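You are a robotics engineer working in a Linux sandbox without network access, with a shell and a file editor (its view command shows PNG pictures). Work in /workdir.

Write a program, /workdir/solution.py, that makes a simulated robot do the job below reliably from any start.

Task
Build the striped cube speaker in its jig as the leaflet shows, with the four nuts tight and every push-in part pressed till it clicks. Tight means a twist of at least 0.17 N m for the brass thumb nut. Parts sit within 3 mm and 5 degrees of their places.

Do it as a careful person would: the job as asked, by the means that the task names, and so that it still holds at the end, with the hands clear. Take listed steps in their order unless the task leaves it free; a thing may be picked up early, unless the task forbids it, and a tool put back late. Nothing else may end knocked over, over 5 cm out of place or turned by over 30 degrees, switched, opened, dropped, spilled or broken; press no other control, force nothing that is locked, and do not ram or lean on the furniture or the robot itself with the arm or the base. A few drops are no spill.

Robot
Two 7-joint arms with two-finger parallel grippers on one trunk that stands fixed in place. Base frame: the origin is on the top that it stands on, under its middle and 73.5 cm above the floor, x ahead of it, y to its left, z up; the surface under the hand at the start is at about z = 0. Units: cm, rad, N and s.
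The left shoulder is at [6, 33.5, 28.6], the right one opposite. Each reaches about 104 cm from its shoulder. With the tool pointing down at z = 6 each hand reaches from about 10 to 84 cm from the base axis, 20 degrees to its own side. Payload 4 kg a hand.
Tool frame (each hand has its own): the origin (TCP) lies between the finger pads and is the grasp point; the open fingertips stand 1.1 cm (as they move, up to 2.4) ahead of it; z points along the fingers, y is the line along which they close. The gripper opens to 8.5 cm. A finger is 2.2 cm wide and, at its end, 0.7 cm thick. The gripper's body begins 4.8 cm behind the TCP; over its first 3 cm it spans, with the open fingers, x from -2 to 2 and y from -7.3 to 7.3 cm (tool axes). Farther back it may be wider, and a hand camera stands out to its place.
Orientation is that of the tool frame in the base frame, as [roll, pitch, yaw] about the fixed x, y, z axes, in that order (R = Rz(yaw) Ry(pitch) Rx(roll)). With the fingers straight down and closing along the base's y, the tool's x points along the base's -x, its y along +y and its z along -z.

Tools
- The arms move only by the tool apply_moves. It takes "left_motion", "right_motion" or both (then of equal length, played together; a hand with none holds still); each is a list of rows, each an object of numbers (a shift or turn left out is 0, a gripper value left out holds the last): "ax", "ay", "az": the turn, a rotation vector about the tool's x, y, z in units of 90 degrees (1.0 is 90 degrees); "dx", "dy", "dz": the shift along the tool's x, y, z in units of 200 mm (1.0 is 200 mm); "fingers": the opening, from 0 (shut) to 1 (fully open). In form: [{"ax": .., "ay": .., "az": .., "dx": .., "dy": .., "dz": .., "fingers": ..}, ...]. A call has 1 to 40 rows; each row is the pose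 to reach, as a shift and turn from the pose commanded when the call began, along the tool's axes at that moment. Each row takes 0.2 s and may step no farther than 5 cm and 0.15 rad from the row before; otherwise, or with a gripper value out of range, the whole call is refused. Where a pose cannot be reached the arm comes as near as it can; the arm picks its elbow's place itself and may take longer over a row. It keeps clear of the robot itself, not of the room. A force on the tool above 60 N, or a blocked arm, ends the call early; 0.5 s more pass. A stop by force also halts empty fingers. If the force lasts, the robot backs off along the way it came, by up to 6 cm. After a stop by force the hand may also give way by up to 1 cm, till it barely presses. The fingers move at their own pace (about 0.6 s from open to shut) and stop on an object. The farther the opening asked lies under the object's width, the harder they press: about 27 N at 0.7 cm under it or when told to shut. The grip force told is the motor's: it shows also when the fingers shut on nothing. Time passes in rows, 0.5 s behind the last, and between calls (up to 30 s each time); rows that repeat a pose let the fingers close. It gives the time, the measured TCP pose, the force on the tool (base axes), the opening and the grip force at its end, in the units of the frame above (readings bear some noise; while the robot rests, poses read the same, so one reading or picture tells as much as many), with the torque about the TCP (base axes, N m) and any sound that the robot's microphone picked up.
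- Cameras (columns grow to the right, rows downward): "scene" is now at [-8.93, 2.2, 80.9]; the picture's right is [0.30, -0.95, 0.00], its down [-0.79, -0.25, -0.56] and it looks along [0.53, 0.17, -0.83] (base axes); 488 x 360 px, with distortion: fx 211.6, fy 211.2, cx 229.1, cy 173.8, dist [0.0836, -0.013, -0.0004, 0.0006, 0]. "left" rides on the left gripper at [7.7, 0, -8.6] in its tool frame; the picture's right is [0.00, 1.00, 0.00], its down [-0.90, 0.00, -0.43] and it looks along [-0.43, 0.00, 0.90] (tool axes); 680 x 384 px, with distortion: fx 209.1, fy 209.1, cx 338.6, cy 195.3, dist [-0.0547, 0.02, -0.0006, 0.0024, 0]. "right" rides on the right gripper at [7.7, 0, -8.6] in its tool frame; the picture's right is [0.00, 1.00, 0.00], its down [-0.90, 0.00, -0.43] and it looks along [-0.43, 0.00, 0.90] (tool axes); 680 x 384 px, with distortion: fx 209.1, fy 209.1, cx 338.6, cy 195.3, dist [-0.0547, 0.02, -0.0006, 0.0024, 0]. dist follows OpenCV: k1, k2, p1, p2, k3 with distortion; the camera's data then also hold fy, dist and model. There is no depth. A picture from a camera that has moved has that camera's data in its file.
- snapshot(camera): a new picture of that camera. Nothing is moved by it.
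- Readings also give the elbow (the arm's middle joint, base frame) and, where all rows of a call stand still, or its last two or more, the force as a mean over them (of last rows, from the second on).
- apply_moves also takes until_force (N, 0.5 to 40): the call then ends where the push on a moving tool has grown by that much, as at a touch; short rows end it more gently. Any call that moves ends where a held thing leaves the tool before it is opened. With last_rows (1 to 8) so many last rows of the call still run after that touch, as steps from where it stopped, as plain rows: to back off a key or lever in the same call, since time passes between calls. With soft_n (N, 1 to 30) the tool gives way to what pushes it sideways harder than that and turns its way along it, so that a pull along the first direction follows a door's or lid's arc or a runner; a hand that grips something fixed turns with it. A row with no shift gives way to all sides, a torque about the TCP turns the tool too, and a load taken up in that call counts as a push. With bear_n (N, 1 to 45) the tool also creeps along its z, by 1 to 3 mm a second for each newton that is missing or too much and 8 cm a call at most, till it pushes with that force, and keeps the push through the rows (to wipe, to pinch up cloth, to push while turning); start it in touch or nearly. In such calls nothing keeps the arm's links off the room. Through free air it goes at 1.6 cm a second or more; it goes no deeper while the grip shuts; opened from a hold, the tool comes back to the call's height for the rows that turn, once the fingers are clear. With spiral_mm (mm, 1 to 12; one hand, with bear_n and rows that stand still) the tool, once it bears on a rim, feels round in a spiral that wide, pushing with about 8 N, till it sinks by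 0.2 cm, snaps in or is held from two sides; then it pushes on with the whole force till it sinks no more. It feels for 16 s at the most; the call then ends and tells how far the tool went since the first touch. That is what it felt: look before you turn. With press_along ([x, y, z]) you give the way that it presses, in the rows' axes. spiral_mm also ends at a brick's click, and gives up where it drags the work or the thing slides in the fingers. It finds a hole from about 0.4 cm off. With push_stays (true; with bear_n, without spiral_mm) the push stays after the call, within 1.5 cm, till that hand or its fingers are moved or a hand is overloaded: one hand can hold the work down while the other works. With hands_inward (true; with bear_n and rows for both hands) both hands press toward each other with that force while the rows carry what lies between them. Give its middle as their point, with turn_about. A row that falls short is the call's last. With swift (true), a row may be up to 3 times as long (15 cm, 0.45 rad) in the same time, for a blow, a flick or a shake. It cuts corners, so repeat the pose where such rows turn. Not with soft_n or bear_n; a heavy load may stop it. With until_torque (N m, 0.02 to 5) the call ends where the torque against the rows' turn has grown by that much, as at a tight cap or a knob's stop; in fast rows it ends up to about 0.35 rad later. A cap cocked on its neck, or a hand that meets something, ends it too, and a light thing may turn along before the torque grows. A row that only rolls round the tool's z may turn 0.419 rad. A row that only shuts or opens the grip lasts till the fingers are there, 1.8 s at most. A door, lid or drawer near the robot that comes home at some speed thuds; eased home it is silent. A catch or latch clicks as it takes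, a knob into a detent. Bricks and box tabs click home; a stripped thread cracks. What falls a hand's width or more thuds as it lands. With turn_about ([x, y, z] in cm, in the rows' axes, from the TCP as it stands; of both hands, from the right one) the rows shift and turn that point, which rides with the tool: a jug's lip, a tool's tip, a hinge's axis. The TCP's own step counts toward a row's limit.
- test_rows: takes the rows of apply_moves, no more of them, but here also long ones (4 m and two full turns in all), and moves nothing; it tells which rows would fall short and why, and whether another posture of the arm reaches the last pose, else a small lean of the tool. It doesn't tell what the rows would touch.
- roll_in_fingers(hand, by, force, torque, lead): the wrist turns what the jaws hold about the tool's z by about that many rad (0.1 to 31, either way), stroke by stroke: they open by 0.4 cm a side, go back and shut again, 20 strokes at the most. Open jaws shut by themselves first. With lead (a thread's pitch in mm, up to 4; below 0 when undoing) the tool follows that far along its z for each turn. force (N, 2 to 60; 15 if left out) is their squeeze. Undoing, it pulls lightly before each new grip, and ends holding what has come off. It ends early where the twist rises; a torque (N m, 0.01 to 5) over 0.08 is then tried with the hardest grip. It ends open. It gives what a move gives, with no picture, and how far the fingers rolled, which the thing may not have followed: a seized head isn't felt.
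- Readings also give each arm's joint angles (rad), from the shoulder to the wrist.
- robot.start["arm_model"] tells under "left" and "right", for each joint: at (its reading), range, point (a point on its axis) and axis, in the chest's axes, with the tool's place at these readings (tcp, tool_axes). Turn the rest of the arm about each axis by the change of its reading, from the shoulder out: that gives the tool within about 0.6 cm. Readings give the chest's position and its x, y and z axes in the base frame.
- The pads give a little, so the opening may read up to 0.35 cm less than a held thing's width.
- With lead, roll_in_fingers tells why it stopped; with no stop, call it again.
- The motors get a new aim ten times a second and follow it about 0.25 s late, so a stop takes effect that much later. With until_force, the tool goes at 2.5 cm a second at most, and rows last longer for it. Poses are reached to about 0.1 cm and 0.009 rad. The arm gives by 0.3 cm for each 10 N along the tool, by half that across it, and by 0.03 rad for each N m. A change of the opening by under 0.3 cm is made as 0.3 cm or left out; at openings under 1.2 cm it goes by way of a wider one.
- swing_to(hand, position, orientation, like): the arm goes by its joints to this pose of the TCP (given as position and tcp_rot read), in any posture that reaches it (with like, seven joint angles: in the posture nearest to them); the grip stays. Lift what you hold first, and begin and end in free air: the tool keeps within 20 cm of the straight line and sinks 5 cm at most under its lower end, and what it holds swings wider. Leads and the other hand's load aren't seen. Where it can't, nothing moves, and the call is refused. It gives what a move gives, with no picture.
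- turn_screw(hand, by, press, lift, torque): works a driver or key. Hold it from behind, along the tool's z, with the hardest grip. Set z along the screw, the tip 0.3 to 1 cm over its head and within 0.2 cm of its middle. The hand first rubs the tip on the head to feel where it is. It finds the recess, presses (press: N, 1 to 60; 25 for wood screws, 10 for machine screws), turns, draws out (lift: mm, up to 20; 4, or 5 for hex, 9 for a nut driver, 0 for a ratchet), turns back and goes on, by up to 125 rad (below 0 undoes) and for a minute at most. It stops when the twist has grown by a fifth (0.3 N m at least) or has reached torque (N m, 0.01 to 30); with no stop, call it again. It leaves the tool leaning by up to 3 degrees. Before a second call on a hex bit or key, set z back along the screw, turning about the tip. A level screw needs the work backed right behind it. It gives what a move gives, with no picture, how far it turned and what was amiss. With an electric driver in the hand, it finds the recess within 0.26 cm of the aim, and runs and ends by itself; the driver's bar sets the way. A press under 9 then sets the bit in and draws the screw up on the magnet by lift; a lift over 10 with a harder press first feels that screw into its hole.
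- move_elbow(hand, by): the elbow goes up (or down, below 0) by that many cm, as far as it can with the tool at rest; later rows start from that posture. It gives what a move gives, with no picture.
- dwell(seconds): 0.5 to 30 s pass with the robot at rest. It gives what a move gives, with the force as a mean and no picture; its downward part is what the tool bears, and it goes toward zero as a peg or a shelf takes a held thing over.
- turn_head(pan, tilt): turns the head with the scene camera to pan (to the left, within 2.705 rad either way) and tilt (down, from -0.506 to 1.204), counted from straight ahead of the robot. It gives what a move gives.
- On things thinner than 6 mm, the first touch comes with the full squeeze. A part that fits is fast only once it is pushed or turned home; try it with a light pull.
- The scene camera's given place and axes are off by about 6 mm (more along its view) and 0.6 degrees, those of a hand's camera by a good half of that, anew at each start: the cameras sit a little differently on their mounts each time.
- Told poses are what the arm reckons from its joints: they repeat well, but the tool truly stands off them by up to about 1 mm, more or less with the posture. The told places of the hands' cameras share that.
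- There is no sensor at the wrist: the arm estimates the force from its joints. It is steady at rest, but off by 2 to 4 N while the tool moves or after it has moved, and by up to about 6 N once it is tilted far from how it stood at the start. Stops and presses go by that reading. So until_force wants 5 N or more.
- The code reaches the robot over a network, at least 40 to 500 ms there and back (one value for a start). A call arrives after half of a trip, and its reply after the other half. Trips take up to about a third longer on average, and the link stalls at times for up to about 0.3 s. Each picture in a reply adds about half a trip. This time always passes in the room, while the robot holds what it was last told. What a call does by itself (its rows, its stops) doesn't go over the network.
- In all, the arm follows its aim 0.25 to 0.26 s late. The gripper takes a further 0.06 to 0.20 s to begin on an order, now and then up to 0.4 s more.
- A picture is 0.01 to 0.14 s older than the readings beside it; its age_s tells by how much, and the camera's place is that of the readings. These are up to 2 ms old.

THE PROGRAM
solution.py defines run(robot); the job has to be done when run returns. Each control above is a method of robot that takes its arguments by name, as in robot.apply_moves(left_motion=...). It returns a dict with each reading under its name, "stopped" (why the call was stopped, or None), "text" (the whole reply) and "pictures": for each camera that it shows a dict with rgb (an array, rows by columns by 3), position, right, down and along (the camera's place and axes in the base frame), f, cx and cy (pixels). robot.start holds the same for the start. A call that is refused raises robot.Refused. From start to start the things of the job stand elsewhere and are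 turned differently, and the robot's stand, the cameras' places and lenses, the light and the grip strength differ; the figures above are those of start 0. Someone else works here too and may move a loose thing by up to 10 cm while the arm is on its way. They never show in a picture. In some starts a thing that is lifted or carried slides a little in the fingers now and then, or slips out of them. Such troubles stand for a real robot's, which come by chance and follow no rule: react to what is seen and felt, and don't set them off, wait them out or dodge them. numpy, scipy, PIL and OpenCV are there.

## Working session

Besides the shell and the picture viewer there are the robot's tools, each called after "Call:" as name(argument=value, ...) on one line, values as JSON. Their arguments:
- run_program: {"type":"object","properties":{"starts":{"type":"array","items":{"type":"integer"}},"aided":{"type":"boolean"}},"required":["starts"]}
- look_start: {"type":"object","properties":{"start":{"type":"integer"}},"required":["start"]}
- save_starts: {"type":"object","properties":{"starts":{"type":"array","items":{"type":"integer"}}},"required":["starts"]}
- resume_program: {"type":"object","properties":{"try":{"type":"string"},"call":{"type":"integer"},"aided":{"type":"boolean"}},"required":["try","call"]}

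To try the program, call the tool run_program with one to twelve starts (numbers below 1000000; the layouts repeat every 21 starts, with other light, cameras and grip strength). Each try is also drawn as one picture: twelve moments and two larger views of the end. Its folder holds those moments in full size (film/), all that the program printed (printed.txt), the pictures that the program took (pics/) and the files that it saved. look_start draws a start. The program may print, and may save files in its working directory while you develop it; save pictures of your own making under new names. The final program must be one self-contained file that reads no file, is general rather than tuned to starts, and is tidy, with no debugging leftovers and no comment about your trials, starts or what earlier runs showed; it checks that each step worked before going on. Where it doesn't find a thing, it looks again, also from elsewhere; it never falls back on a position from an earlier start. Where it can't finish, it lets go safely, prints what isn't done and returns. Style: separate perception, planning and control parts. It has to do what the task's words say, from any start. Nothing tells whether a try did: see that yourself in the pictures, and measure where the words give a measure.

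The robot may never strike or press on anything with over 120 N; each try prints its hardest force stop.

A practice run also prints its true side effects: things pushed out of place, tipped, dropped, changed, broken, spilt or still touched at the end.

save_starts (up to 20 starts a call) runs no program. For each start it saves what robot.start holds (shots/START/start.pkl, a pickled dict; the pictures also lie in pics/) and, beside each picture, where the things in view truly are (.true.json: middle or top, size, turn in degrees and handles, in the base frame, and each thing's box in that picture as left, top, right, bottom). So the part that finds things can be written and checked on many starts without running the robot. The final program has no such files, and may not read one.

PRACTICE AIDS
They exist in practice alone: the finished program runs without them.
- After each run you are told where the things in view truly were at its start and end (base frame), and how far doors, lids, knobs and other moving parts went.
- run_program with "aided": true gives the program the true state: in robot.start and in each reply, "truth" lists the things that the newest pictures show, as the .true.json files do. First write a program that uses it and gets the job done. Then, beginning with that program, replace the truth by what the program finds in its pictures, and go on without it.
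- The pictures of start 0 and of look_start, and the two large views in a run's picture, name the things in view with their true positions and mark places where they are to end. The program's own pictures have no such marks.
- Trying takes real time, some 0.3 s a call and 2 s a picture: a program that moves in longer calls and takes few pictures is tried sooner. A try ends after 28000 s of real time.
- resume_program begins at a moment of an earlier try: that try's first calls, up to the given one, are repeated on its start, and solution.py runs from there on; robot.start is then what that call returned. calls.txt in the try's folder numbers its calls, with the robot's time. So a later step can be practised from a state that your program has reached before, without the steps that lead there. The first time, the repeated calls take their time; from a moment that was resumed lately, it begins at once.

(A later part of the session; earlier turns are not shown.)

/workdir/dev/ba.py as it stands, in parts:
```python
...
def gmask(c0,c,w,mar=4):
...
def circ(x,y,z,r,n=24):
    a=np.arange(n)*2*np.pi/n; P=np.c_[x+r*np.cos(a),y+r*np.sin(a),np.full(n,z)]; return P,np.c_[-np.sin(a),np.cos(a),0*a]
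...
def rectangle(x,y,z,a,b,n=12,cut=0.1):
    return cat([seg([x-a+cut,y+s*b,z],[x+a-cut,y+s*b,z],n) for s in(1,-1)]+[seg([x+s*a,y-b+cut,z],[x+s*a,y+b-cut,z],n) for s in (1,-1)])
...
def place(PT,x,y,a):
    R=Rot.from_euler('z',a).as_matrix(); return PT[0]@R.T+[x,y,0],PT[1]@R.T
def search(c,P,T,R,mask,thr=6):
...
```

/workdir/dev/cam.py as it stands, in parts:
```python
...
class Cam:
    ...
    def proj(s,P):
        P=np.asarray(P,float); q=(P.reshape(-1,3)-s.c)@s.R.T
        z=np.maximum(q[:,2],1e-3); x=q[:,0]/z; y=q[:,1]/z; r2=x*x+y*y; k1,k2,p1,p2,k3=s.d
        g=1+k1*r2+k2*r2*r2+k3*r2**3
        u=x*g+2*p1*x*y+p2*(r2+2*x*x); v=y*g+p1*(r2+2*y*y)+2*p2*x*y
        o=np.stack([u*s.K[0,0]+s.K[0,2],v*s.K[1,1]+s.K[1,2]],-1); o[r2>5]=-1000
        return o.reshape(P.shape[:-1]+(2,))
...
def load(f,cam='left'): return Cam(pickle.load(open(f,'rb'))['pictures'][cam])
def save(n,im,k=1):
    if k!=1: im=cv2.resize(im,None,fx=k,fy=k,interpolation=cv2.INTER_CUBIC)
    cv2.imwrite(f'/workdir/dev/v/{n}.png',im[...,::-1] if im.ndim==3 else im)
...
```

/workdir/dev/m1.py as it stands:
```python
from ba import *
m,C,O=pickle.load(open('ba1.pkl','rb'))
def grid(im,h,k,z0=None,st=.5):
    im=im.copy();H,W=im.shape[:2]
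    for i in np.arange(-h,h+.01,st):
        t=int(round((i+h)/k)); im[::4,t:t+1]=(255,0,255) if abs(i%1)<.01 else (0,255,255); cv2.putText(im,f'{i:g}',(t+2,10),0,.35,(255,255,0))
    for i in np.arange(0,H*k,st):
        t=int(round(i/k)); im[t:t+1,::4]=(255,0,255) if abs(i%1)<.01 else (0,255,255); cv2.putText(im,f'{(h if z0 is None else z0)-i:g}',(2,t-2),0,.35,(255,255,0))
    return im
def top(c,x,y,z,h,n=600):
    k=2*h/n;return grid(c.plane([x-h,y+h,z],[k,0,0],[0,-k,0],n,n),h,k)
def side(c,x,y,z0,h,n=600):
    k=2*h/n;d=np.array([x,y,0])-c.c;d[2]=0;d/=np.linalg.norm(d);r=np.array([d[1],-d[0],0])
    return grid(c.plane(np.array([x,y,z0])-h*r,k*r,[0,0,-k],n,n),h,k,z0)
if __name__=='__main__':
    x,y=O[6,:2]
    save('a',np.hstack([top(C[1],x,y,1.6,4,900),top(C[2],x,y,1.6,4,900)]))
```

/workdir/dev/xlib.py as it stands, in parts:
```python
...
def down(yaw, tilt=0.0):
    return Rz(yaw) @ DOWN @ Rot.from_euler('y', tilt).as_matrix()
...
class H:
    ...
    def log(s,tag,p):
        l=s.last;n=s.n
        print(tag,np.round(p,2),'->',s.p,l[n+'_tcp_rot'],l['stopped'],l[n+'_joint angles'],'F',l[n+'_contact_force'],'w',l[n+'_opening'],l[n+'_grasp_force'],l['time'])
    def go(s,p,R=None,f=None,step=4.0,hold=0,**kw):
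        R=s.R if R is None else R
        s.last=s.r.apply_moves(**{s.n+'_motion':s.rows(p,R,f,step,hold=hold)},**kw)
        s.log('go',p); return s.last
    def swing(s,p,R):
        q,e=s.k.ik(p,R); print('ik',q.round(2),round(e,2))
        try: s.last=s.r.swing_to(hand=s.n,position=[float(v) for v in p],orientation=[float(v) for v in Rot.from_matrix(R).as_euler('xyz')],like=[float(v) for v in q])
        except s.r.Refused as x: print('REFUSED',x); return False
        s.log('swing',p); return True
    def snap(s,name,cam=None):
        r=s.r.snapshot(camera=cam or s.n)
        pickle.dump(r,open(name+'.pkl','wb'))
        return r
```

View /workdir/dev/v/a.png

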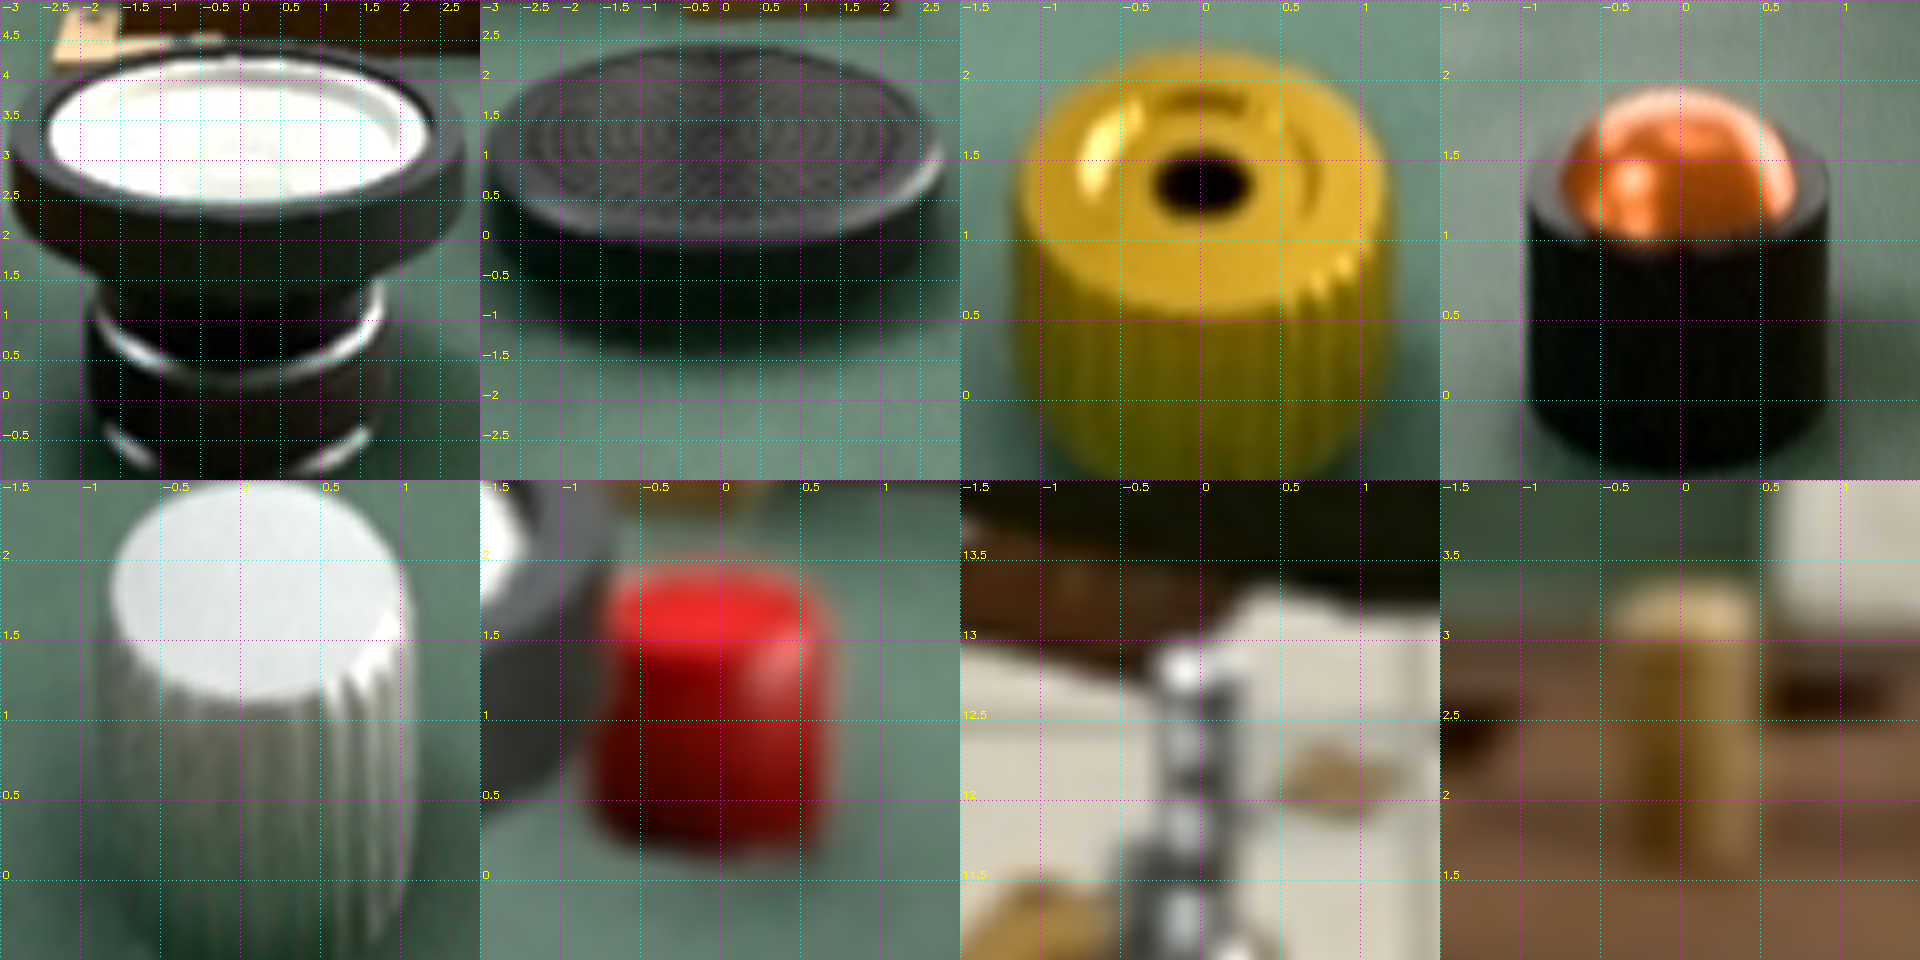

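```bash
cd /workdir/dev; cat > m3.py <<'E'
from m1 import *
g=[load(f'../runs/005_start0/g{i}.pkl') for i in range(24)]
W=[8.5]*24;W[1]=W[3]=2.57
MK=[gmask(g[i],C[i],W[i]) for i in range(24)]
def fit(name,f,x,views=range(24),Rs=(4,3,2,2),dmax=24):
    x=np.array(x,float)
    for R in Rs:
        obs=[]
        for i in views:
            P,T=f(x)
            if np.linalg.norm(P.mean(0)-C[i].c)>dmax: continue
            u,n,ok=search(C[i],P,T,R,MK[i])
            if ok.sum()>6: obs.append((i,u[ok],n[ok],ok))
        r=least_squares(lambda y:np.concatenate([((C[i].proj(f(y)[0][ok])-u)*n).sum(1) for i,u,n,ok in obs]),x,loss='cauchy',f_scale=.3);x=r.x
    print(name,x,len(obs),np.median(np.abs(r.fun)).round(2));return x
c=lambda p:circ(*p)
for n,p in dict(nut=[40.3,33.75,1.4,1.15],nuthole=[40.3,33.75,1.4,.3],knob=[29.55,35.5,1.8,.92],knob2=[25.7,28.2,1.8,.92],button=[58.9,25.7,1.6,.7],grille=[53.15,27.1,1.1,2.75],driver=[61,30.55,3.6,2.8],cone=[61,30.55,3.6,2.4],
  felt=[26.2,24.1,4,1.35],felthole=[26.2,24.1,4,.42],port=[31,23,4.8,1],portin=[31,23,4.8,.8],tw=[20,35.3,1.35,.95],twdome=[20,35.3,1.35,.75],dowel=[57,14.33,3.2,.4],porthole=[57,9.43,1.6,1.03],
  rod1=[52.4,16.63,13,.2],rod2=[61.6,16.63,13,.2],pin1=[22.12,14.25,2,.3],pin2=[13.05,12.75,2,.3],pin3=[16.83,18.05,2,.3]).items(): fit(n,c,p,dmax=(24 if n[:3]!='rod' else 18))
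r=lambda p:place(rectangle(0,0,p[2],p[3],p[4],8,.15),p[0],p[1],p[5])
for n,p in dict(pb=[59.6,12.03,1.6,.93,2.53,0],pa=[54.4,12.03,1.6,1.03,2.23,0],c1=[59.2,10.6,1.0,.25,.4,0],c2=[60,10.6,1,.25,.4,0],c3=[54.8,10.6,1,.25,.4,0],c4=[54,10.6,1,.25,.4,0],bat=[45.1,23.85,2.2,.85,2.45,.087]).items(): fit(n,r,p,dmax=30)
ims=[top(C[7],38.3,24.5,2.2,3,480),top(C[6],38.3,24.5,.5,3,480),side(C[15],38.3,24.5,4,3,480),side(C[4],38.3,24.5,5,3,480),top(C[6],45.1,23.85,2.2,3,480),side(C[5],45.1,23.85,4.5,3,480),side(C[15],31,23,5.5,3,480),side(C[14],26.2,24.1,5.5,3,480)]
save('a',np.vstack([np.hstack(ims[:4]),np.hstack(ims[4:])]))
E
python3 m3.py
```

```text
nut [40.3   33.75   1.438  1.134] 9 0.19
nuthole [40.299 33.75   1.346  0.308] 9 0.17
knob [29.326 35.267  1.638  0.931] 9 0.28
knob2 [25.566 28.374  1.64   0.928] 8 0.23
button [58.734 25.751  1.725  0.766] 7 0.58
grille [53.199 26.695  1.211  2.854] 8 0.42
driver [61.01  30.565  3.595  2.803] 8 0.3
cone [61.013 30.571  3.493  2.32 ] 8 0.17
felt [26.227 24.092  4.034  1.407] 9 0.14
felthole [26.228 24.09   4.035  0.463] 8 0.13
port [31.049 22.972  4.812  0.961] 9 0.27
portin [31.066 22.981  4.828  0.773] 9 0.13
tw [20.076 35.318  1.409  0.955] 6 0.42
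twdome [20.085 35.334  1.414  0.738] 6 0.25
dowel [56.987 14.326  3.127  0.399] 3 0.13
porthole [56.988  9.421  1.534  1.025] 2 0.07
rod1 [52.401 16.612 12.834  0.208] 2 0.08
rod2 [61.638 16.632 12.856  0.21 ] 4 0.18
pin1 [22.122 14.263  1.959  0.299] 5 0.16Traceback (most recent call last):
  File "/workdir/dev/m3.py", line 19, in <module>
    rod1=[52.4,16.63,13,.2],rod2=[61.6,16.63,13,.2],pin1=[22.12,14.25,2,.3],pin2=[13.05,12.75,2,.3],pin3=[16.83,18.05,2,.3]).items(): fit(n,c,p,dmax=(24 if n[:3]!='rod' else 18))
                                                                                                                                      ~~~^^^^^^^^^^^^^^^^^^^^^^^^^^^^^^^^^^^^^^^^^
  File "/workdir/dev/m3.py", line 14, in fit
    r=least_squares(lambda y:np.concatenate([((C[i].proj(f(y)[0][ok])-u)*n).sum(1) for i,u,n,ok in obs]),x,loss='cauchy',f_scale=.3);x=r.x
    return func(*args, **kwargs)
    vector_fun = VectorFunction(
        fun_wrapped,
    ...<6 lines>...
        workers=workers
    )
    self._update_fun()
    ~~~~~~~~~~~~~~~~^^
    self.f = self.fun_wrapped(xp_copy(self.x))
             ~~~~~~~~~~~~~~~~^^^^^^^^^^^^^^^^^
    return np.atleast_1d(self.fun(x))
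                         ~~~~~~~~^^^
    return self.f(x, *self.args, **self.kwargs)
           ~~~~~~^^^^^^^^^^^^^^^^^^^^^^^^^^^^^^
  File "/workdir/dev/m3.py", line 14, in <lambda>
    r=least_squares(lambda y:np.concatenate([((C[i].proj(f(y)[0][ok])-u)*n).sum(1) for i,u,n,ok in obs]),x,loss='cauchy',f_scale=.3);x=r.x
                             ~~~~~~~~~~~~~~^^^^^^^^^^^^^^^^^^^^^^^^^^^^^^^^^^^^^^^^^^^^^^^^^^^^^^^^^^^^^
ValueError: need at least one array to concatenate
```

View /workdir/dev/v/a.png

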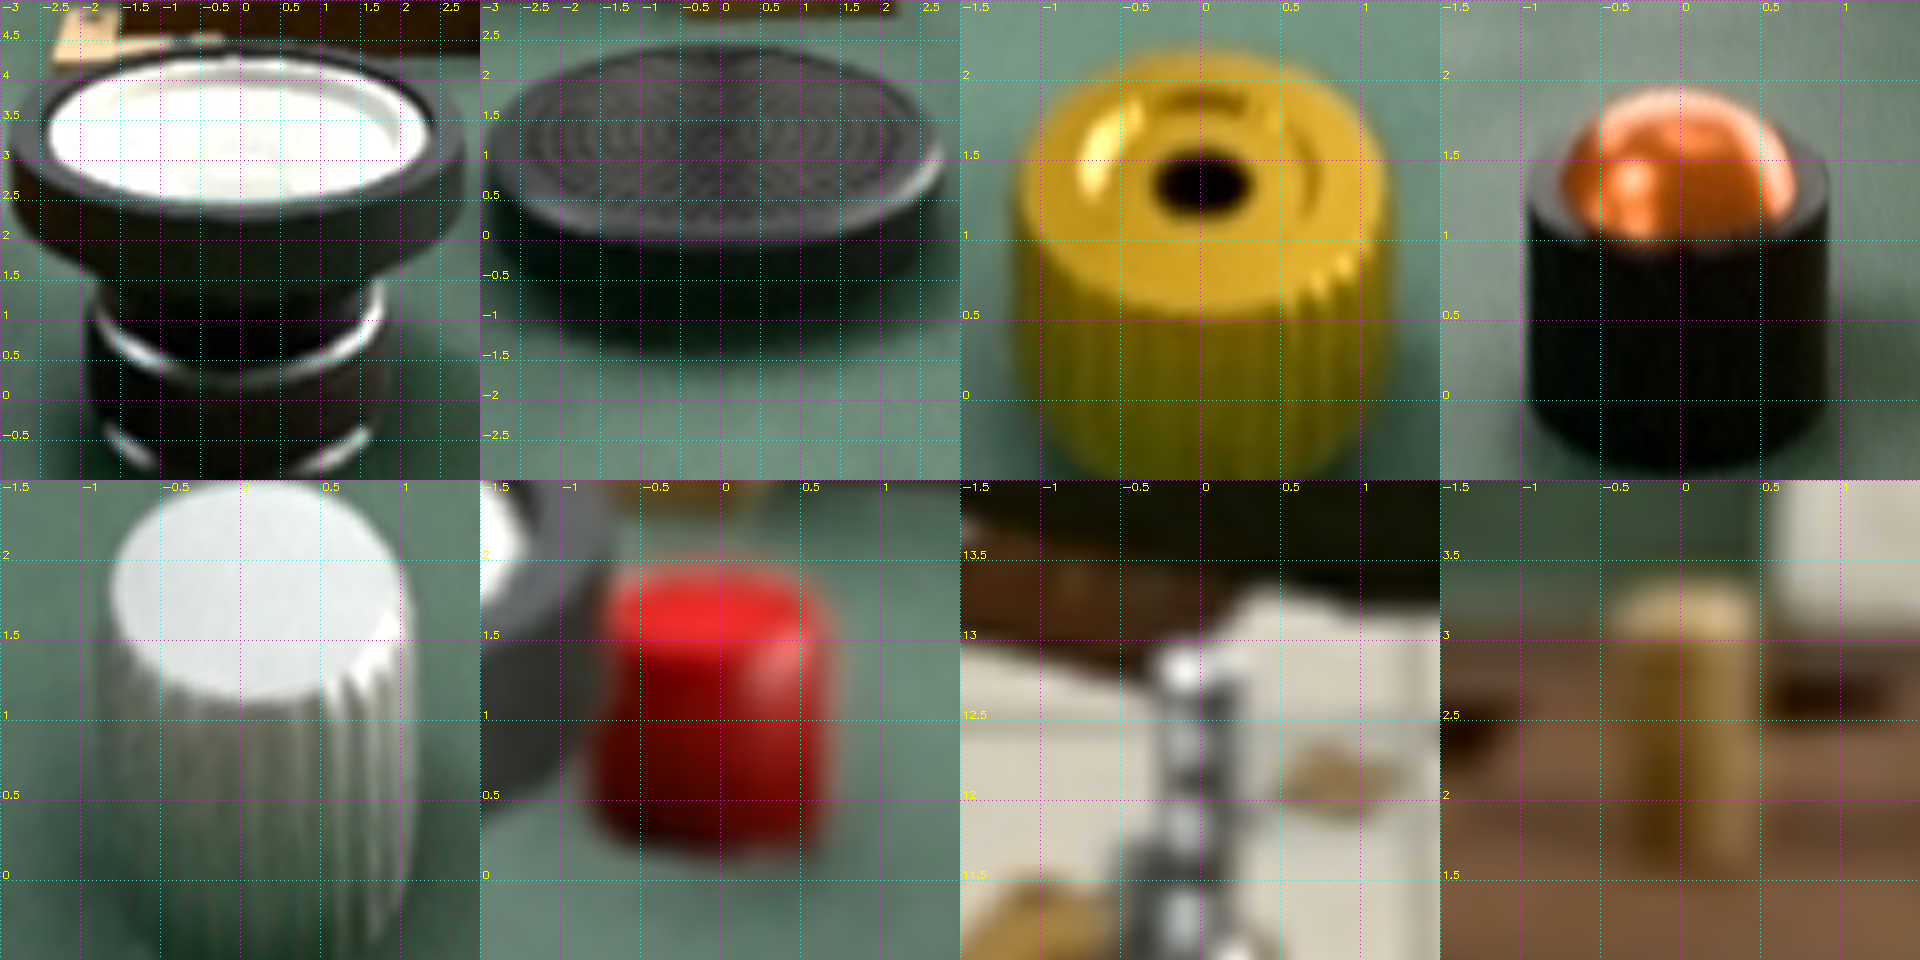

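```bash
cd /workdir/dev; sed -i 's/pin2=\[13.05,12.75,2,.3\],//; s/^        r=least_squares/        if not obs: print(name,"none");return\n        r=least_squares/' m3.py; python3 m3.py | tail -9
```

```text
pin1 [22.122 14.263  1.959  0.299] 5 0.16
pin3 [16.825 18.052  1.95   0.292] 4 0.13
pb [59.604 12.043  1.566  0.952  2.569 -0.   ] 5 0.12
pa [54.407 12.049  1.559  1.058  2.245  0.005] 5 0.13
c1 [59.211 10.638  0.993  0.23   0.383 -0.008] 5 0.08
c2 [60.01  10.641  1.011  0.229  0.386 -0.002] 5 0.1
c3 [54.81  10.65   1.014  0.219  0.376 -0.015] 5 0.12
c4 [54.018 10.651  1.017  0.222  0.373  0.005] 4 0.09
bat [45.076 23.827  2.146  0.812  2.438  0.086] 13 0.44
```

View /workdir/dev/v/a.png

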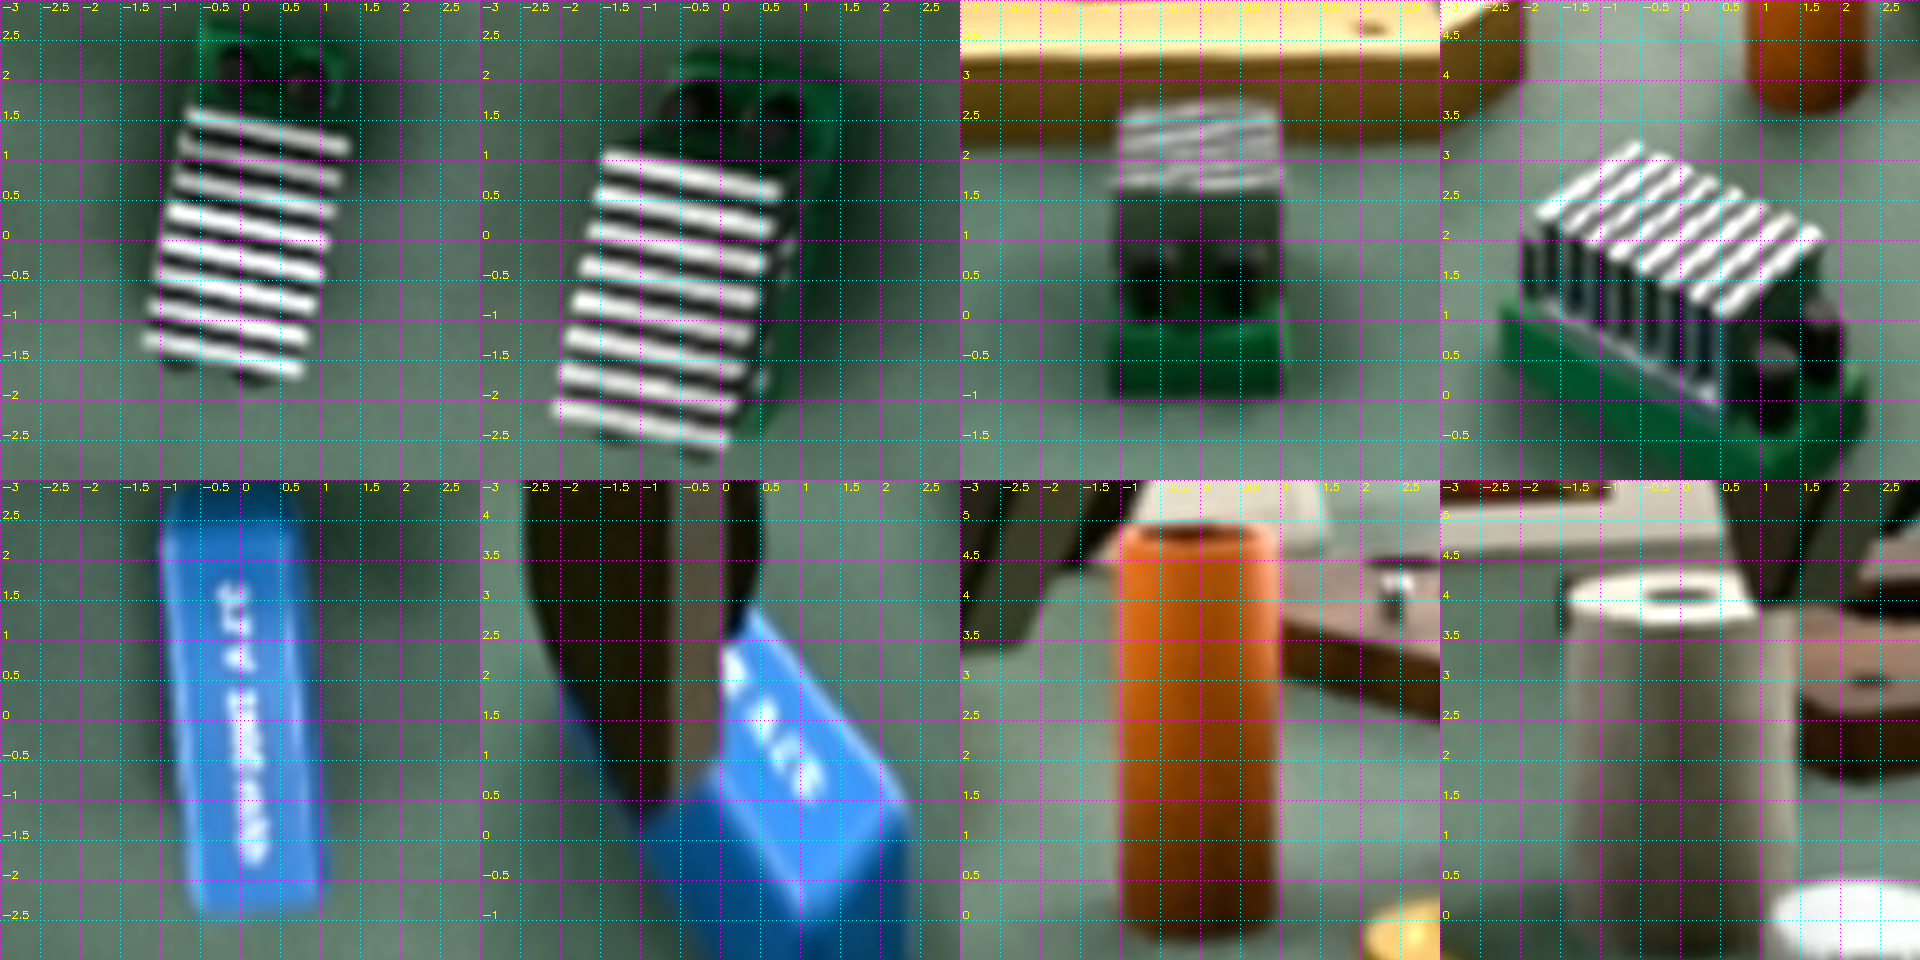

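```bash
cd /workdir
cat > dev/e4.py <<'E'
pi=np.pi
MR=np.array([[0,1,0],[-.9024,0,-.4308],[-.4308,0,.9024]]);MP=np.array([7.69,0,-8.69])
def tip(w): return np.sqrt(5.715**2-(w/2-.5)**2)-3.21
cnt=[0]
def true_pose(L,tag):
    r=L.snap(f's{cnt[0]:03d}_{tag}');cnt[0]+=1;c=r['pictures']['left'];R=np.array([c['right'],c['down'],c['along']]).T@MR
    R=Rot.from_matrix(R).as_matrix();return c['position']-R@MP,R
def exact(L,p,R,tag,n=2):
    p=np.array(p,float);L.go(p,R)
    for i in range(n):
        pt,Rt=true_pose(L,tag);print('  err',(pt-p).round(2),(Rot.from_matrix(Rt@R.T).as_rotvec()*1000).round(1))
        if np.linalg.norm((pt-p)[:2])<.04 or i==n-1: break
        L.go(L.p+p-pt,R@Rt.T@L.R)
def extra(r):
    print('   >>',{k:v for k,v in r.items() if not any(k.startswith(a) for a in('right','chest','head','left_j','left_e','pictures','truth','text','left_tcp'))})
    print('   >>',[l for l in r['text'].split('\n') if l.split(':')[0] not in r])
def truth(r,name):
    print('   truth',[(t['centre'],t['yaw'],t['tilt']) for t in r.get('truth',[]) if name in t['name']] if not isinstance(r.get('truth'),dict) else r['truth'])
def grip(L,w):
    L.last=L.r.apply_moves(left_motion=[dict(fingers=w/8.5)]);L.log('grip',[w]); 
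def pick(L,x,y,yaw,w,ztip,tag,op=1.4,up=16):
    R=down(yaw);L.go([x,y,max(up,10)],R,f=min(1,(w+op)/8.5));exact(L,[x,y,ztip+tip(w)],R,tag+'_pre');grip(L,0);extra(L.last);true_pose(L,tag+'_held');L.go([x,y,up]);
def press(L,**kw):
    L.last=L.r.apply_moves(left_motion=[{}]*kw.pop('n',5),**kw);L.log('press',[0]);extra(L.last)
def run(robot):
    L=H(robot,'left'); Rr=H(robot,'right')
    Rr.go([37,-1.8,42]); Rr.swing([35,-35,42],down(pi/2))
    L.swing([45,25,25],down(-pi/2))
    J=np.array([57.0,12.03])
    def put(dx,dy,z,w,tag,name,yaw=-pi/2,**kw):
        x,y=J+[dx,dy];R=down(yaw);L.go([x,y,18],R);exact(L,[x,y,z+tip(w)],R,tag+'_hover',3);press(L,**kw);true_pose(L,tag+'_in');grip(L,w+.8);L.go([x,y,18]);truth(L.snap(tag+'_after'),name)
    pick(L,38.3,24.5,-pi/2-np.radians(12),2.0,1.0,'amp',up=18)
    put(-2.6,0,1.6+1.0+.3,2.0,'amp','ampl',bear_n=20,spiral_mm=3)
    pick(L,45.08,23.83,-pi/2+.087,1.8,1.0,'bat',up=18)
    put(2.6,0,1.6+1.0+.3,1.8,'bat','batt',bear_n=20,spiral_mm=3)
    L.go([40,24,18])
    pick(L,31.05,22.97,-pi,2.0,3.0,'port',up=20)
    put(0,-2.6,1.6+3.0+.3,2.0,'port','port',bear_n=20,spiral_mm=3)
    L.go([40,24,20])
    pick(L,26.23,24.09,-pi,2.7,2.2,'felt',up=20)
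    put(0,2.3,3.2+2.2+.3,2.7,'felt','felt',bear_n=10,spiral_mm=3)
E
cat dev/xlib.py dev/e4.py > solution.py
```

```text
(no output)
```

Call:
run_program(starts=[0], aided=true)

```text
start 0: the program ran to its end; ended at 144 s after 81 calls; force stops 0; side effects: none; picture: runs/006_start0/film.png
truly, at the start (base frame, cm): felt damper middle [26.2, 24.1, 2.0], turned -178.0 degrees; birch ring middle [95.4, 29.0, 1.0], turned 178.0 degrees; walnut ring middle [72.5, 30.3, 1.0], turned 172.0 degrees; birch ring middle [77.6, 8.9, 1.0], turned 178.0 degrees; walnut ring middle [95.5, 9.7, 1.0], turned 166.0 degrees; birch driver board middle [37.6, 12.0, 0.8], turned 170.0 degrees; white cone driver middle [61.0, 30.5, 1.8], turned 176.0 degrees; walnut front plate middle [17.6, 13.5, 1.0], turned -171.0 degrees; battery pack middle [45.1, 23.8, 1.1], turned -175.0 degrees; amplifier module middle [38.3, 24.5, 1.1], turned 168.0 degrees; port tube middle [31.0, 23.0, 2.4], turned 175.0 degrees; brass thumb nut middle [45.4, 33.5, 0.7], turned 152.0 degrees; brass thumb nut middle [40.3, 33.7, 0.7], turned -179.0 degrees; brass thumb nut middle [34.0, 33.1, 0.7], turned -164.0 degrees; brass thumb nut middle [30.6, 28.3, 0.7], turned -175.0 degrees; copper dome tweeter middle [20.0, 35.3, 0.9], turned -158.0 degrees
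truly, at the end (base frame, cm): felt damper middle [56.9, 14.3, 3.6], turned -99.0 degrees; birch ring middle [95.4, 29.0, 1.0], turned 178.0 degrees; walnut ring middle [72.5, 30.3, 1.0], turned 172.0 degrees; birch ring middle [77.6, 8.9, 1.0], turned 178.0 degrees; walnut ring middle [95.5, 9.7, 1.0], turned 166.0 degrees; birch driver board middle [37.6, 12.0, 0.8], turned 170.0 degrees; white cone driver middle [61.0, 30.5, 1.8], turned 176.0 degrees; walnut front plate middle [17.6, 13.5, 1.0], turned -171.0 degrees; battery pack middle [59.5, 11.9, 2.1], turned -180.0 degrees; amplifier module middle [54.3, 12.0, 2.2], turned 180.0 degrees; port tube middle [56.9, 9.3, 3.4], turned -96.0 degrees; brass thumb nut middle [45.4, 33.5, 0.7], turned 152.0 degrees; brass thumb nut middle [40.3, 33.7, 0.7], turned -179.0 degrees; brass thumb nut middle [34.0, 33.1, 0.7], turned -164.0 degrees; brass thumb nut middle [30.6, 28.3, 0.7], turned -175.0 degrees; copper dome tweeter middle [20.0, 35.3, 0.9], turned -158.0 degrees
0.14 -0.06  0.04] [0.2 5.1 0.5]
grip [0] -> [26.32 23.98  4.79] [-3.141, 0.007, 0.002] None [-1.873, -1.121, -1.499, 2.529, -1.237, 1.248, 1.22] F [-1.1, -0.4, 2.3] w 1.92 27.0 122.6
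   >> {'stopped': None, 'time': 122.6, 'left_position': [26.32, 23.98, 4.79], 'left_contact_force': [-1.1, -0.4, 2.3], 'left_mean force': [-1.01, -0.38, 1.7], 'left_torque': [0.0, -0.03, -0.11], 'left_opening': 1.92, 'left_grasp_force': 27.0, "left joints allow a turn about the tool's z of": [2.094, -4.363]}
   >> []
go [26.23 24.09 20.  ] -> [26.22 24.13 19.87] [-3.14, 0.007, 0.0] None [-1.616, -0.89, -1.033, 2.279, -0.731, 1.466, 0.899] F [-0.5, 0.5, -2.0] w 1.92 26.5 124.4
go [57.   14.33 18.  ] -> [57.05 14.36 18.02] [-3.14, 0.005, 1.573] None [-2.227, -1.196, -1.456, 1.314, -1.236, 1.772, -1.119] F [-0.5, -0.9, -0.1] w 1.89 26.5 127.8
go [57.   14.33  8.14] -> [57.03 14.37  8.12] [3.14, -0.005, 1.573] None [-2.204, -1.333, -1.545, 1.429, -1.335, 1.627, -1.07] F [-0.8, 0.2, 0.3] w 1.89 27.2 129.1
  err [0.04 0.04 0.01] [ 6.  -2.2  0.8]
go [56.99 14.33  8.11] -> [57.   14.34  8.13] [3.138, 0.003, 1.571] None [-2.206, -1.33, -1.546, 1.436, -1.34, 1.625, -1.061] F [0.0, 0.5, 0.7] w 1.89 27.0 130.3
  err [0.04 0.   0.01] [-3.1 -4.7  0.7]
press [0] -> [56.74 14.37  8.02] [3.108, 0.004, 1.568] stopped in row 5 (left hand): it sank and bears again, or is held from two sides; the commanded pose is now the measured one [-2.182, -1.325, -1.548, 1.484, -1.349, 1.588, -1.038] F [2.1, -0.5, 0.2] w 1.89 26.3 140.4
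   >> {'stopped': 'stopped in row 5 (left hand): it sank and bears again, or is held from two sides; the commanded pose is now the measured one', 'time': 140.4, 'left_position': [56.74, 14.37, 8.02], 'left_contact_force': [2.1, -0.5, 0.2], 'left_mean force': [0.36, 1.53, 7.65], 'left_torque': [-0.09, 0.06, -0.05], 'left_opening': 1.89, 'left_grasp_force': 26.3, "left joints allow a turn about the tool's z of": [4.887, -1.92], 'the left tool went since the first touch': [-0.27, 0.03, -0.07], 'stopped in row 5 (left hand)': 'it sank and bears again, or is held from two sides; the commanded pose is now the measured one'}
   >> []
grip [3.5] -> [56.71 14.38  7.99] [3.109, 0.005, 1.569] None [-2.18, -1.326, -1.548, 1.485, -1.349, 1.587, -1.037] F [1.4, -0.3, -0.8] w 3.52 0.0 141.8
go [57.   14.33 18.  ] -> [57.05 14.39 17.99] [3.107, 0.005, 1.569] None [-2.201, -1.176, -1.471, 1.356, -1.22, 1.714, -1.105] F [0.3, 0.1, -1.4] w 3.52 0.2 143.2
   truth [([56.9, 14.3, 3.6], -99.0, 0)]
```

```bash
cd /workdir; cat > dev/pp.py <<'E'
import sys,re
for l in open(sys.argv[1]):
    l=l.rstrip()
    if l.strip()=='>> []': continue
    l=re.sub(r"'stopped':.*?'time'","'time'",l);l=re.sub(r"'left_position': \[.*?\], 'left_contact_force': \[.*?\], ","",l)
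    l=re.sub(r'"left joints allow.*?\]','',l);l=re.sub(r"'left_opening'.*?force': [\d.]+,",'',l)
    l=re.sub(r"\] (None|stopped.*?) \[[-\d., ]*\] F",lambda m:'] '+('' if m[1]=='None' else 'STOP')+' F',l)
    print(l.replace('; the commanded pose is now the measured one',''))
E
python3 dev/pp.py runs/006_start0/printed.txt | sed -n 5,100p | grep -v '^ik' | cut -c1-330
```

```text
swing [45 25 25] -> [45.01 25.   25.03] [3.141, 0.0, 1.571]  F [1.1, 0.4, 0.1] w 8.52 0.1 16.6
go [38.3 24.5 18. ] -> [38.27 24.5  17.93] [-3.142, -0.003, 1.359]  F [0.7, 0.7, 1.2] w 3.37 0.1 17.9
go [38.3  24.5   3.48] -> [38.29 24.45  3.5 ] [-3.14, -0.002, 1.361]  F [0.3, -0.7, 0.8] w 3.37 0.0 19.4
  err [ 0.03 -0.04  0.03] [ 2.9 -0.9 -0.5]
go [38.26 24.49  3.47] -> [38.28 24.47  3.5 ] [-3.138, 0.009, 1.361]  F [1.0, -0.2, -0.7] w 3.37 0.0 20.6
  err [0.02 0.01 0.03] [-8.   4.3 -0.2]
grip [0] -> [38.28 24.47  3.5 ] [-3.138, 0.01, 1.361]  F [1.3, -0.1, -0.4] w 2.04 26.7 22.0
   >> {'time': 22.0, 'left_mean force': [1.24, -0.16, -0.53], 'left_torque': [-0.06, 0.03, -0.17],  }
go [38.3 24.5 18. ] -> [38.22 24.47 18.01] [-3.138, 0.009, 1.361]  F [0.9, 0.3, -1.2] w 2.01 26.4 23.8
go [54.4  12.03 18.  ] -> [54.45 12.07 17.95] [3.14, 0.002, 1.573]  F [-0.6, 0.2, 0.4] w 2.01 26.8 25.8
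go [54.4  12.03  5.38] -> [54.42 12.12  5.41] [3.138, -0.004, 1.571]  F [0.4, -1.0, 0.1] w 2.01 26.9 27.3
  err [0.01 0.13 0.04] [ 4.3 -4.3  0.3]
go [54.41 11.99  5.37] -> [54.44 11.98  5.36] [-3.136, 0.0, 1.571]  F [0.3, -0.4, -0.3] w 2.01 26.5 28.5
  err [ 0.07 -0.04 -0.04] [1.3 4.1 0.5]
go [54.37 12.02  5.4 ] -> [54.41 11.97  5.45] [-3.136, 0.0, 1.571]  F [0.0, -0.7, 0.0] w 2.01 26.8 29.7
  err [ 0.06 -0.04  0.09] [1.2 3.7 0.1]
press [0] -> [54.37 12.01  4.6 ] [3.112, 0.01, 1.566]  F [-4.3, -2.0, 9.9] w 2.01 27.3 47.7
   >> {'time': 47.7, 'left_mean force': [-1.13, -0.79, 7.44], 'left_torque': [-0.06, 0.0, -0.17],  , 'the left tool went since the first touch': [-0.03, 0.07, 0.0]}
grip [2.8] -> [54.34 12.02  4.61] [3.112, 0.008, 1.566]  F [-0.4, 0.3, -0.7] w 2.81 0.0 50.0
go [54.4  12.03 18.  ] -> [54.32 12.28 17.54] [3.103, 0.007, 1.566]  F [0.4, -0.2, -0.6] w 2.81 0.0 51.5
   truth [([54.4, 12.1, 2.2], 180.0, 0)]
go [45.08 23.83 18.  ] -> [45.15 23.83 17.97] [3.14, -0.004, 1.653]  F [0.8, -1.4, 0.2] w 3.2 0.2 53.4
go [45.08 23.83  3.49] -> [45.06 23.81  3.47] [-3.138, 0.0, 1.66]  F [0.1, 0.4, 0.6] w 3.2 0.0 54.9
  err [0.01 0.01 0.03] [-2.   0.2  2.8]
grip [0] -> [45.06 23.83  3.53] [-3.14, 0.002, 1.66]  F [-0.5, 0.3, 1.1] w 1.8 26.5 56.5
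   >> {'time': 56.5, 'left_mean force': [-0.17, 0.31, 0.9], 'left_torque': [-0.1, 0.01, -0.16],  }
go [45.08 23.83 18.  ] -> [45.07 23.8  18.09] [-3.142, 0.002, 1.66]  F [0.8, -0.3, -0.4] w 1.8 26.7 58.5
go [59.6  12.03 18.  ] -> [59.71 11.98 17.79] [-3.133, -0.002, 1.576]  F [-1.4, 1.0, -0.3] w 1.8 26.8 60.2
go [59.6  12.03  5.39] -> [59.6  12.02  5.43] [3.138, 0.0, 1.569]  F [0.5, 1.0, -0.6] w 1.8 27.2 61.8
  err [0.04 0.05 0.05] [-0.1 -5.3 -1.5]
go [59.56 11.97  5.38] -> [59.5  12.01  5.44] [3.138, 0.0, 1.569]  F [0.9, 1.5, -0.3] w 1.8 26.9 63.0
  err [-0.05  0.    0.06] [-0.6 -5.5 -1.5]
go [59.55 12.01  5.38] -> [59.63 12.06  5.28] [-3.136, 0.004, 1.569]  F [0.4, 0.4, 0.6] w 1.8 26.7 64.2
  err [ 0.05  0.05 -0.06] [-2.8  3.3 -1.5]
press [0] -> [59.45 12.06  4.52] [3.112, 0.002, 1.571] STOP F [1.2, 0.6, 0.7] w 1.8 26.2 75.9
   >> {'time': 75.9, 'left_mean force': [0.3, 0.86, 7.23], 'left_torque': [-0.16, 0.17, -0.13],  , 'the left tool went since the first touch': [-0.21, 0.03, -0.12], 'heard': 'snap', 'stopped in row 5 (left hand)': 'it sank and bears again, or is held from two sides'}
grip [2.6] -> [59.44 12.06  4.51] [3.112, 0.002, 1.571]  F [0.1, 0.4, 0.3] w 2.6 0.1 77.3
go [59.6  12.03 18.  ] -> [59.5  12.06 18.03] [3.11, 0.002, 1.571]  F [0.5, 0.1, -1.4] w 2.6 0.1 78.9
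   truth [([59.5, 12.0, 2.1], -180.0, 0)]
go [40 24 18] -> [40.12 23.94 17.96] [3.112, 0.002, 1.571]  F [0.3, -0.3, -0.4] w 2.6 0.0 81.9
go [31.05 22.97 20.  ] -> [30.97 22.97 19.94] [-3.138, -0.007, -0.004]  F [1.4, -1.1, -1.2] w 3.4 0.1 85.2
go [31.05 22.97  5.48] -> [31.02 22.9   5.47] [-3.141, 0.007, 0.002]  F [0.6, -0.8, 0.5] w 3.4 0.0 86.7
  err [-0.   -0.05 -0.02] [-1.7  2.5  1.8]
go [31.02 22.95  5.49] -> [31.   23.    5.45] [3.14, 0.004, 0.002]  F [1.3, -1.0, -0.5] w 3.4 0.0 88.6
  err [-0.04  0.05 -0.02] [-1.8  1.6  1.7]
grip [0] -> [31.   22.99  5.45] [3.14, 0.004, 0.002]  F [1.3, -1.0, -0.3] w 2.01 26.8 90.2
   >> {'time': 90.2, 'left_mean force': [1.35, -1.02, -0.27], 'left_torque': [0.08, 0.23, 0.07],  }
go [31.05 22.97 20.  ] -> [30.97 22.97 20.13] [3.14, 0.002, 0.003]  F [0.6, 0.1, -1.2] w 2.01 26.8 92.0
go [57.    9.43 18.  ] -> [56.97  9.44 17.91] [3.141, -0.002, 1.566]  F [-0.6, 0.0, -0.2] w 2.01 27.5 95.3
go [57.    9.43  7.38] -> [57.09  9.37  7.41] [3.139, 0.0, 1.574]  F [0.0, -0.3, 0.2] w 2.01 26.9 96.6
  err [ 0.09 -0.02  0.02] [ 1.7 -2.6  2.4]
go [57.    9.39  7.39] -> [56.97  9.37  7.43] [3.14, -0.002, 1.573]  F [0.2, -0.1, 0.0] w 2.01 26.5 97.8
  err [-0.05  0.07  0.03] [ 1.6 -2.2  1.8]
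go [57.02  9.3   7.4 ] -> [57.01  9.31  7.33] [-3.134, 0.002, 1.574]  F [0.4, 0.3, 1.2] w 2.01 27.1 99.1
  err [ 0.03 -0.08 -0.03] [-1.6  5.8  2.9]
press [0] -> [56.95  9.37  6.44] [-3.137, 0.002, 1.572] STOP F [1.0, -0.2, 1.0] w 2.01 26.9 103.9
   >> {'time': 103.9, 'left_mean force': [-1.69, 1.36, 9.36], 'left_torque': [0.11, 0.15, -0.02],  , 'the left tool went since the first touch': [-0.08, 0.04, -0.57], 'heard': 'snap', 'stopped in row 5 (left hand)': 'it sank and bears again, or is held from two sides'}
grip [2.8] -> [56.95  9.36  6.43] [-3.135, 0.002, 1.572]  F [0.7, -0.5, 0.6] w 2.81 0.1 105.3
go [57.    9.43 18.  ] -> [57.07  9.44 18.04] [-3.138, 0.002, 1.572]  F [0.7, -0.6, 0.0] w 2.81 0.1 106.6
   truth [([56.9, 9.4, 3.4], -96.0, 0)]
go [40 24 20] -> [39.91 24.02 20.01] [-3.138, 0.005, 1.573]  F [1.4, -0.3, -1.3] w 2.81 0.0 108.8
go [26.23 24.09 20.  ] -> [26.23 24.08 20.04] [-3.136, 0.002, -0.002]  F [2.6, -1.6, -0.3] w 4.08 0.1 112.1
go [26.23 24.09  4.64] -> [26.35 24.    4.63] [-3.14, 0.007, 0.0]  F [-0.8, -0.6, 0.2] w 4.08 0.1 119.8
  err [ 0.13 -0.06  0.02] [0.8 5.1 0.5]
go [26.22 24.06  4.61] -> [26.35 23.99  4.65] [-3.141, 0.007, 0.0]  F [-0.7, -0.6, 0.4] w 4.08 0.1 121.0
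  err [ 0.14 -0.06  0.04] [0.2 5.1 0.5]
grip [0] -> [26.32 23.98  4.79] [-3.141, 0.007, 0.002]  F [-1.1, -0.4, 2.3] w 1.92 27.0 122.6
   >> {'time': 122.6, 'left_mean force': [-1.01, -0.38, 1.7], 'left_torque': [0.0, -0.03, -0.11],  }
go [26.23 24.09 20.  ] -> [26.22 24.13 19.87] [-3.14, 0.007, 0.0]  F [-0.5, 0.5, -2.0] w 1.92 26.5 124.4
go [57.   14.33 18.  ] -> [57.05 14.36 18.02] [-3.14, 0.005, 1.573]  F [-0.5, -0.9, -0.1] w 1.89 26.5 127.8
go [57.   14.33  8.14] -> [57.03 14.37  8.12] [3.14, -0.005, 1.573]  F [-0.8, 0.2, 0.3] w 1.89 27.2 129.1
  err [0.04 0.04 0.01] [ 6.  -2.2  0.8]
go [56.99 14.33  8.11] -> [57.   14.34  8.13] [3.138, 0.003, 1.571]  F [0.0, 0.5, 0.7] w 1.89 27.0 130.3
  err [0.04 0.   0.01] [-3.1 -4.7  0.7]
press [0] -> [56.74 14.37  8.02] [3.108, 0.004, 1.568] STOP F [2.1, -0.5, 0.2] w 1.89 26.3 140.4
   >> {'time': 140.4, 'left_mean force': [0.36, 1.53, 7.65], 'left_torque': [-0.09, 0.06, -0.05],  , 'the left tool went since the first touch': [-0.27, 0.03, -0.07], 'stopped in row 5 (left hand)': 'it sank and bears again, or is held from two sides'}
grip [3.5] -> [56.71 14.38  7.99] [3.109, 0.005, 1.569]  F [1.4, -0.3, -0.8] w 3.52 0.0 141.8
go [57.   14.33 18.  ] -> [57.05 14.39 17.99] [3.107, 0.005, 1.569]  F [0.3, 0.1, -1.4] w 3.52 0.2 143.2
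   truth [([56.9, 14.3, 3.6], -99.0, 0)]
```

```bash
cd /workdir/dev; ls ../runs/006_start0/*.pkl | xargs -n1 basename | tr '\n' ' '; cat > mont.py <<'E'
from cam import *
import sys,glob
def mont(files,crop=(0,384,0,680),k=1,n=3,name='a'):
    ims=[]
    for f in files:
        im=load(f).rgb[crop[0]:crop[1],crop[2]:crop[3]]; im=cv2.resize(im,None,fx=k,fy=k,interpolation=cv2.INTER_CUBIC)
        cv2.putText(im,f.split('/')[-1][:-4],(3,14),0,.5,(255,255,0),1); ims.append(im)
    while len(ims)%n: ims.append(0*ims[0])
    save(name,np.vstack([np.hstack(ims[i:i+n]) for i in range(0,len(ims),n)]))
E
python3 -c "
from mont import *
fs=sorted(glob.glob('../runs/006_start0/s*.pkl'))
sel=[]
for p in ('amp','bat','port','felt'):
    for t in ('pre','held','hover','in'): sel.append([f for f in fs if f.endswith(f'{p}_{t}.pkl')][-1])
mont(sel,(140,310,260,420),2.4,8,'a')
mont([sel[i] for i in (1,2,5,6,9,10,13,14)],(140,310,260,420),3,4,'a')
"
```

```text
amp_after.pkl bat_after.pkl felt_after.pkl port_after.pkl s000_amp_pre.pkl s001_amp_pre.pkl s002_amp_held.pkl s003_amp_hover.pkl s004_amp_hover.pkl s005_amp_hover.pkl s006_amp_in.pkl s007_bat_pre.pkl s008_bat_held.pkl s009_bat_hover.pkl s010_bat_hover.pkl s011_bat_hover.pkl s012_bat_in.pkl s013_port_pre.pkl s014_port_pre.pkl s015_port_held.pkl s016_port_hover.pkl s017_port_hover.pkl s018_port_hover.pkl s019_port_in.pkl s020_felt_pre.pkl s021_felt_pre.pkl s022_felt_held.pkl s023_felt_hover.pkl s024_felt_hover.pkl s025_felt_in.pkl 
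```

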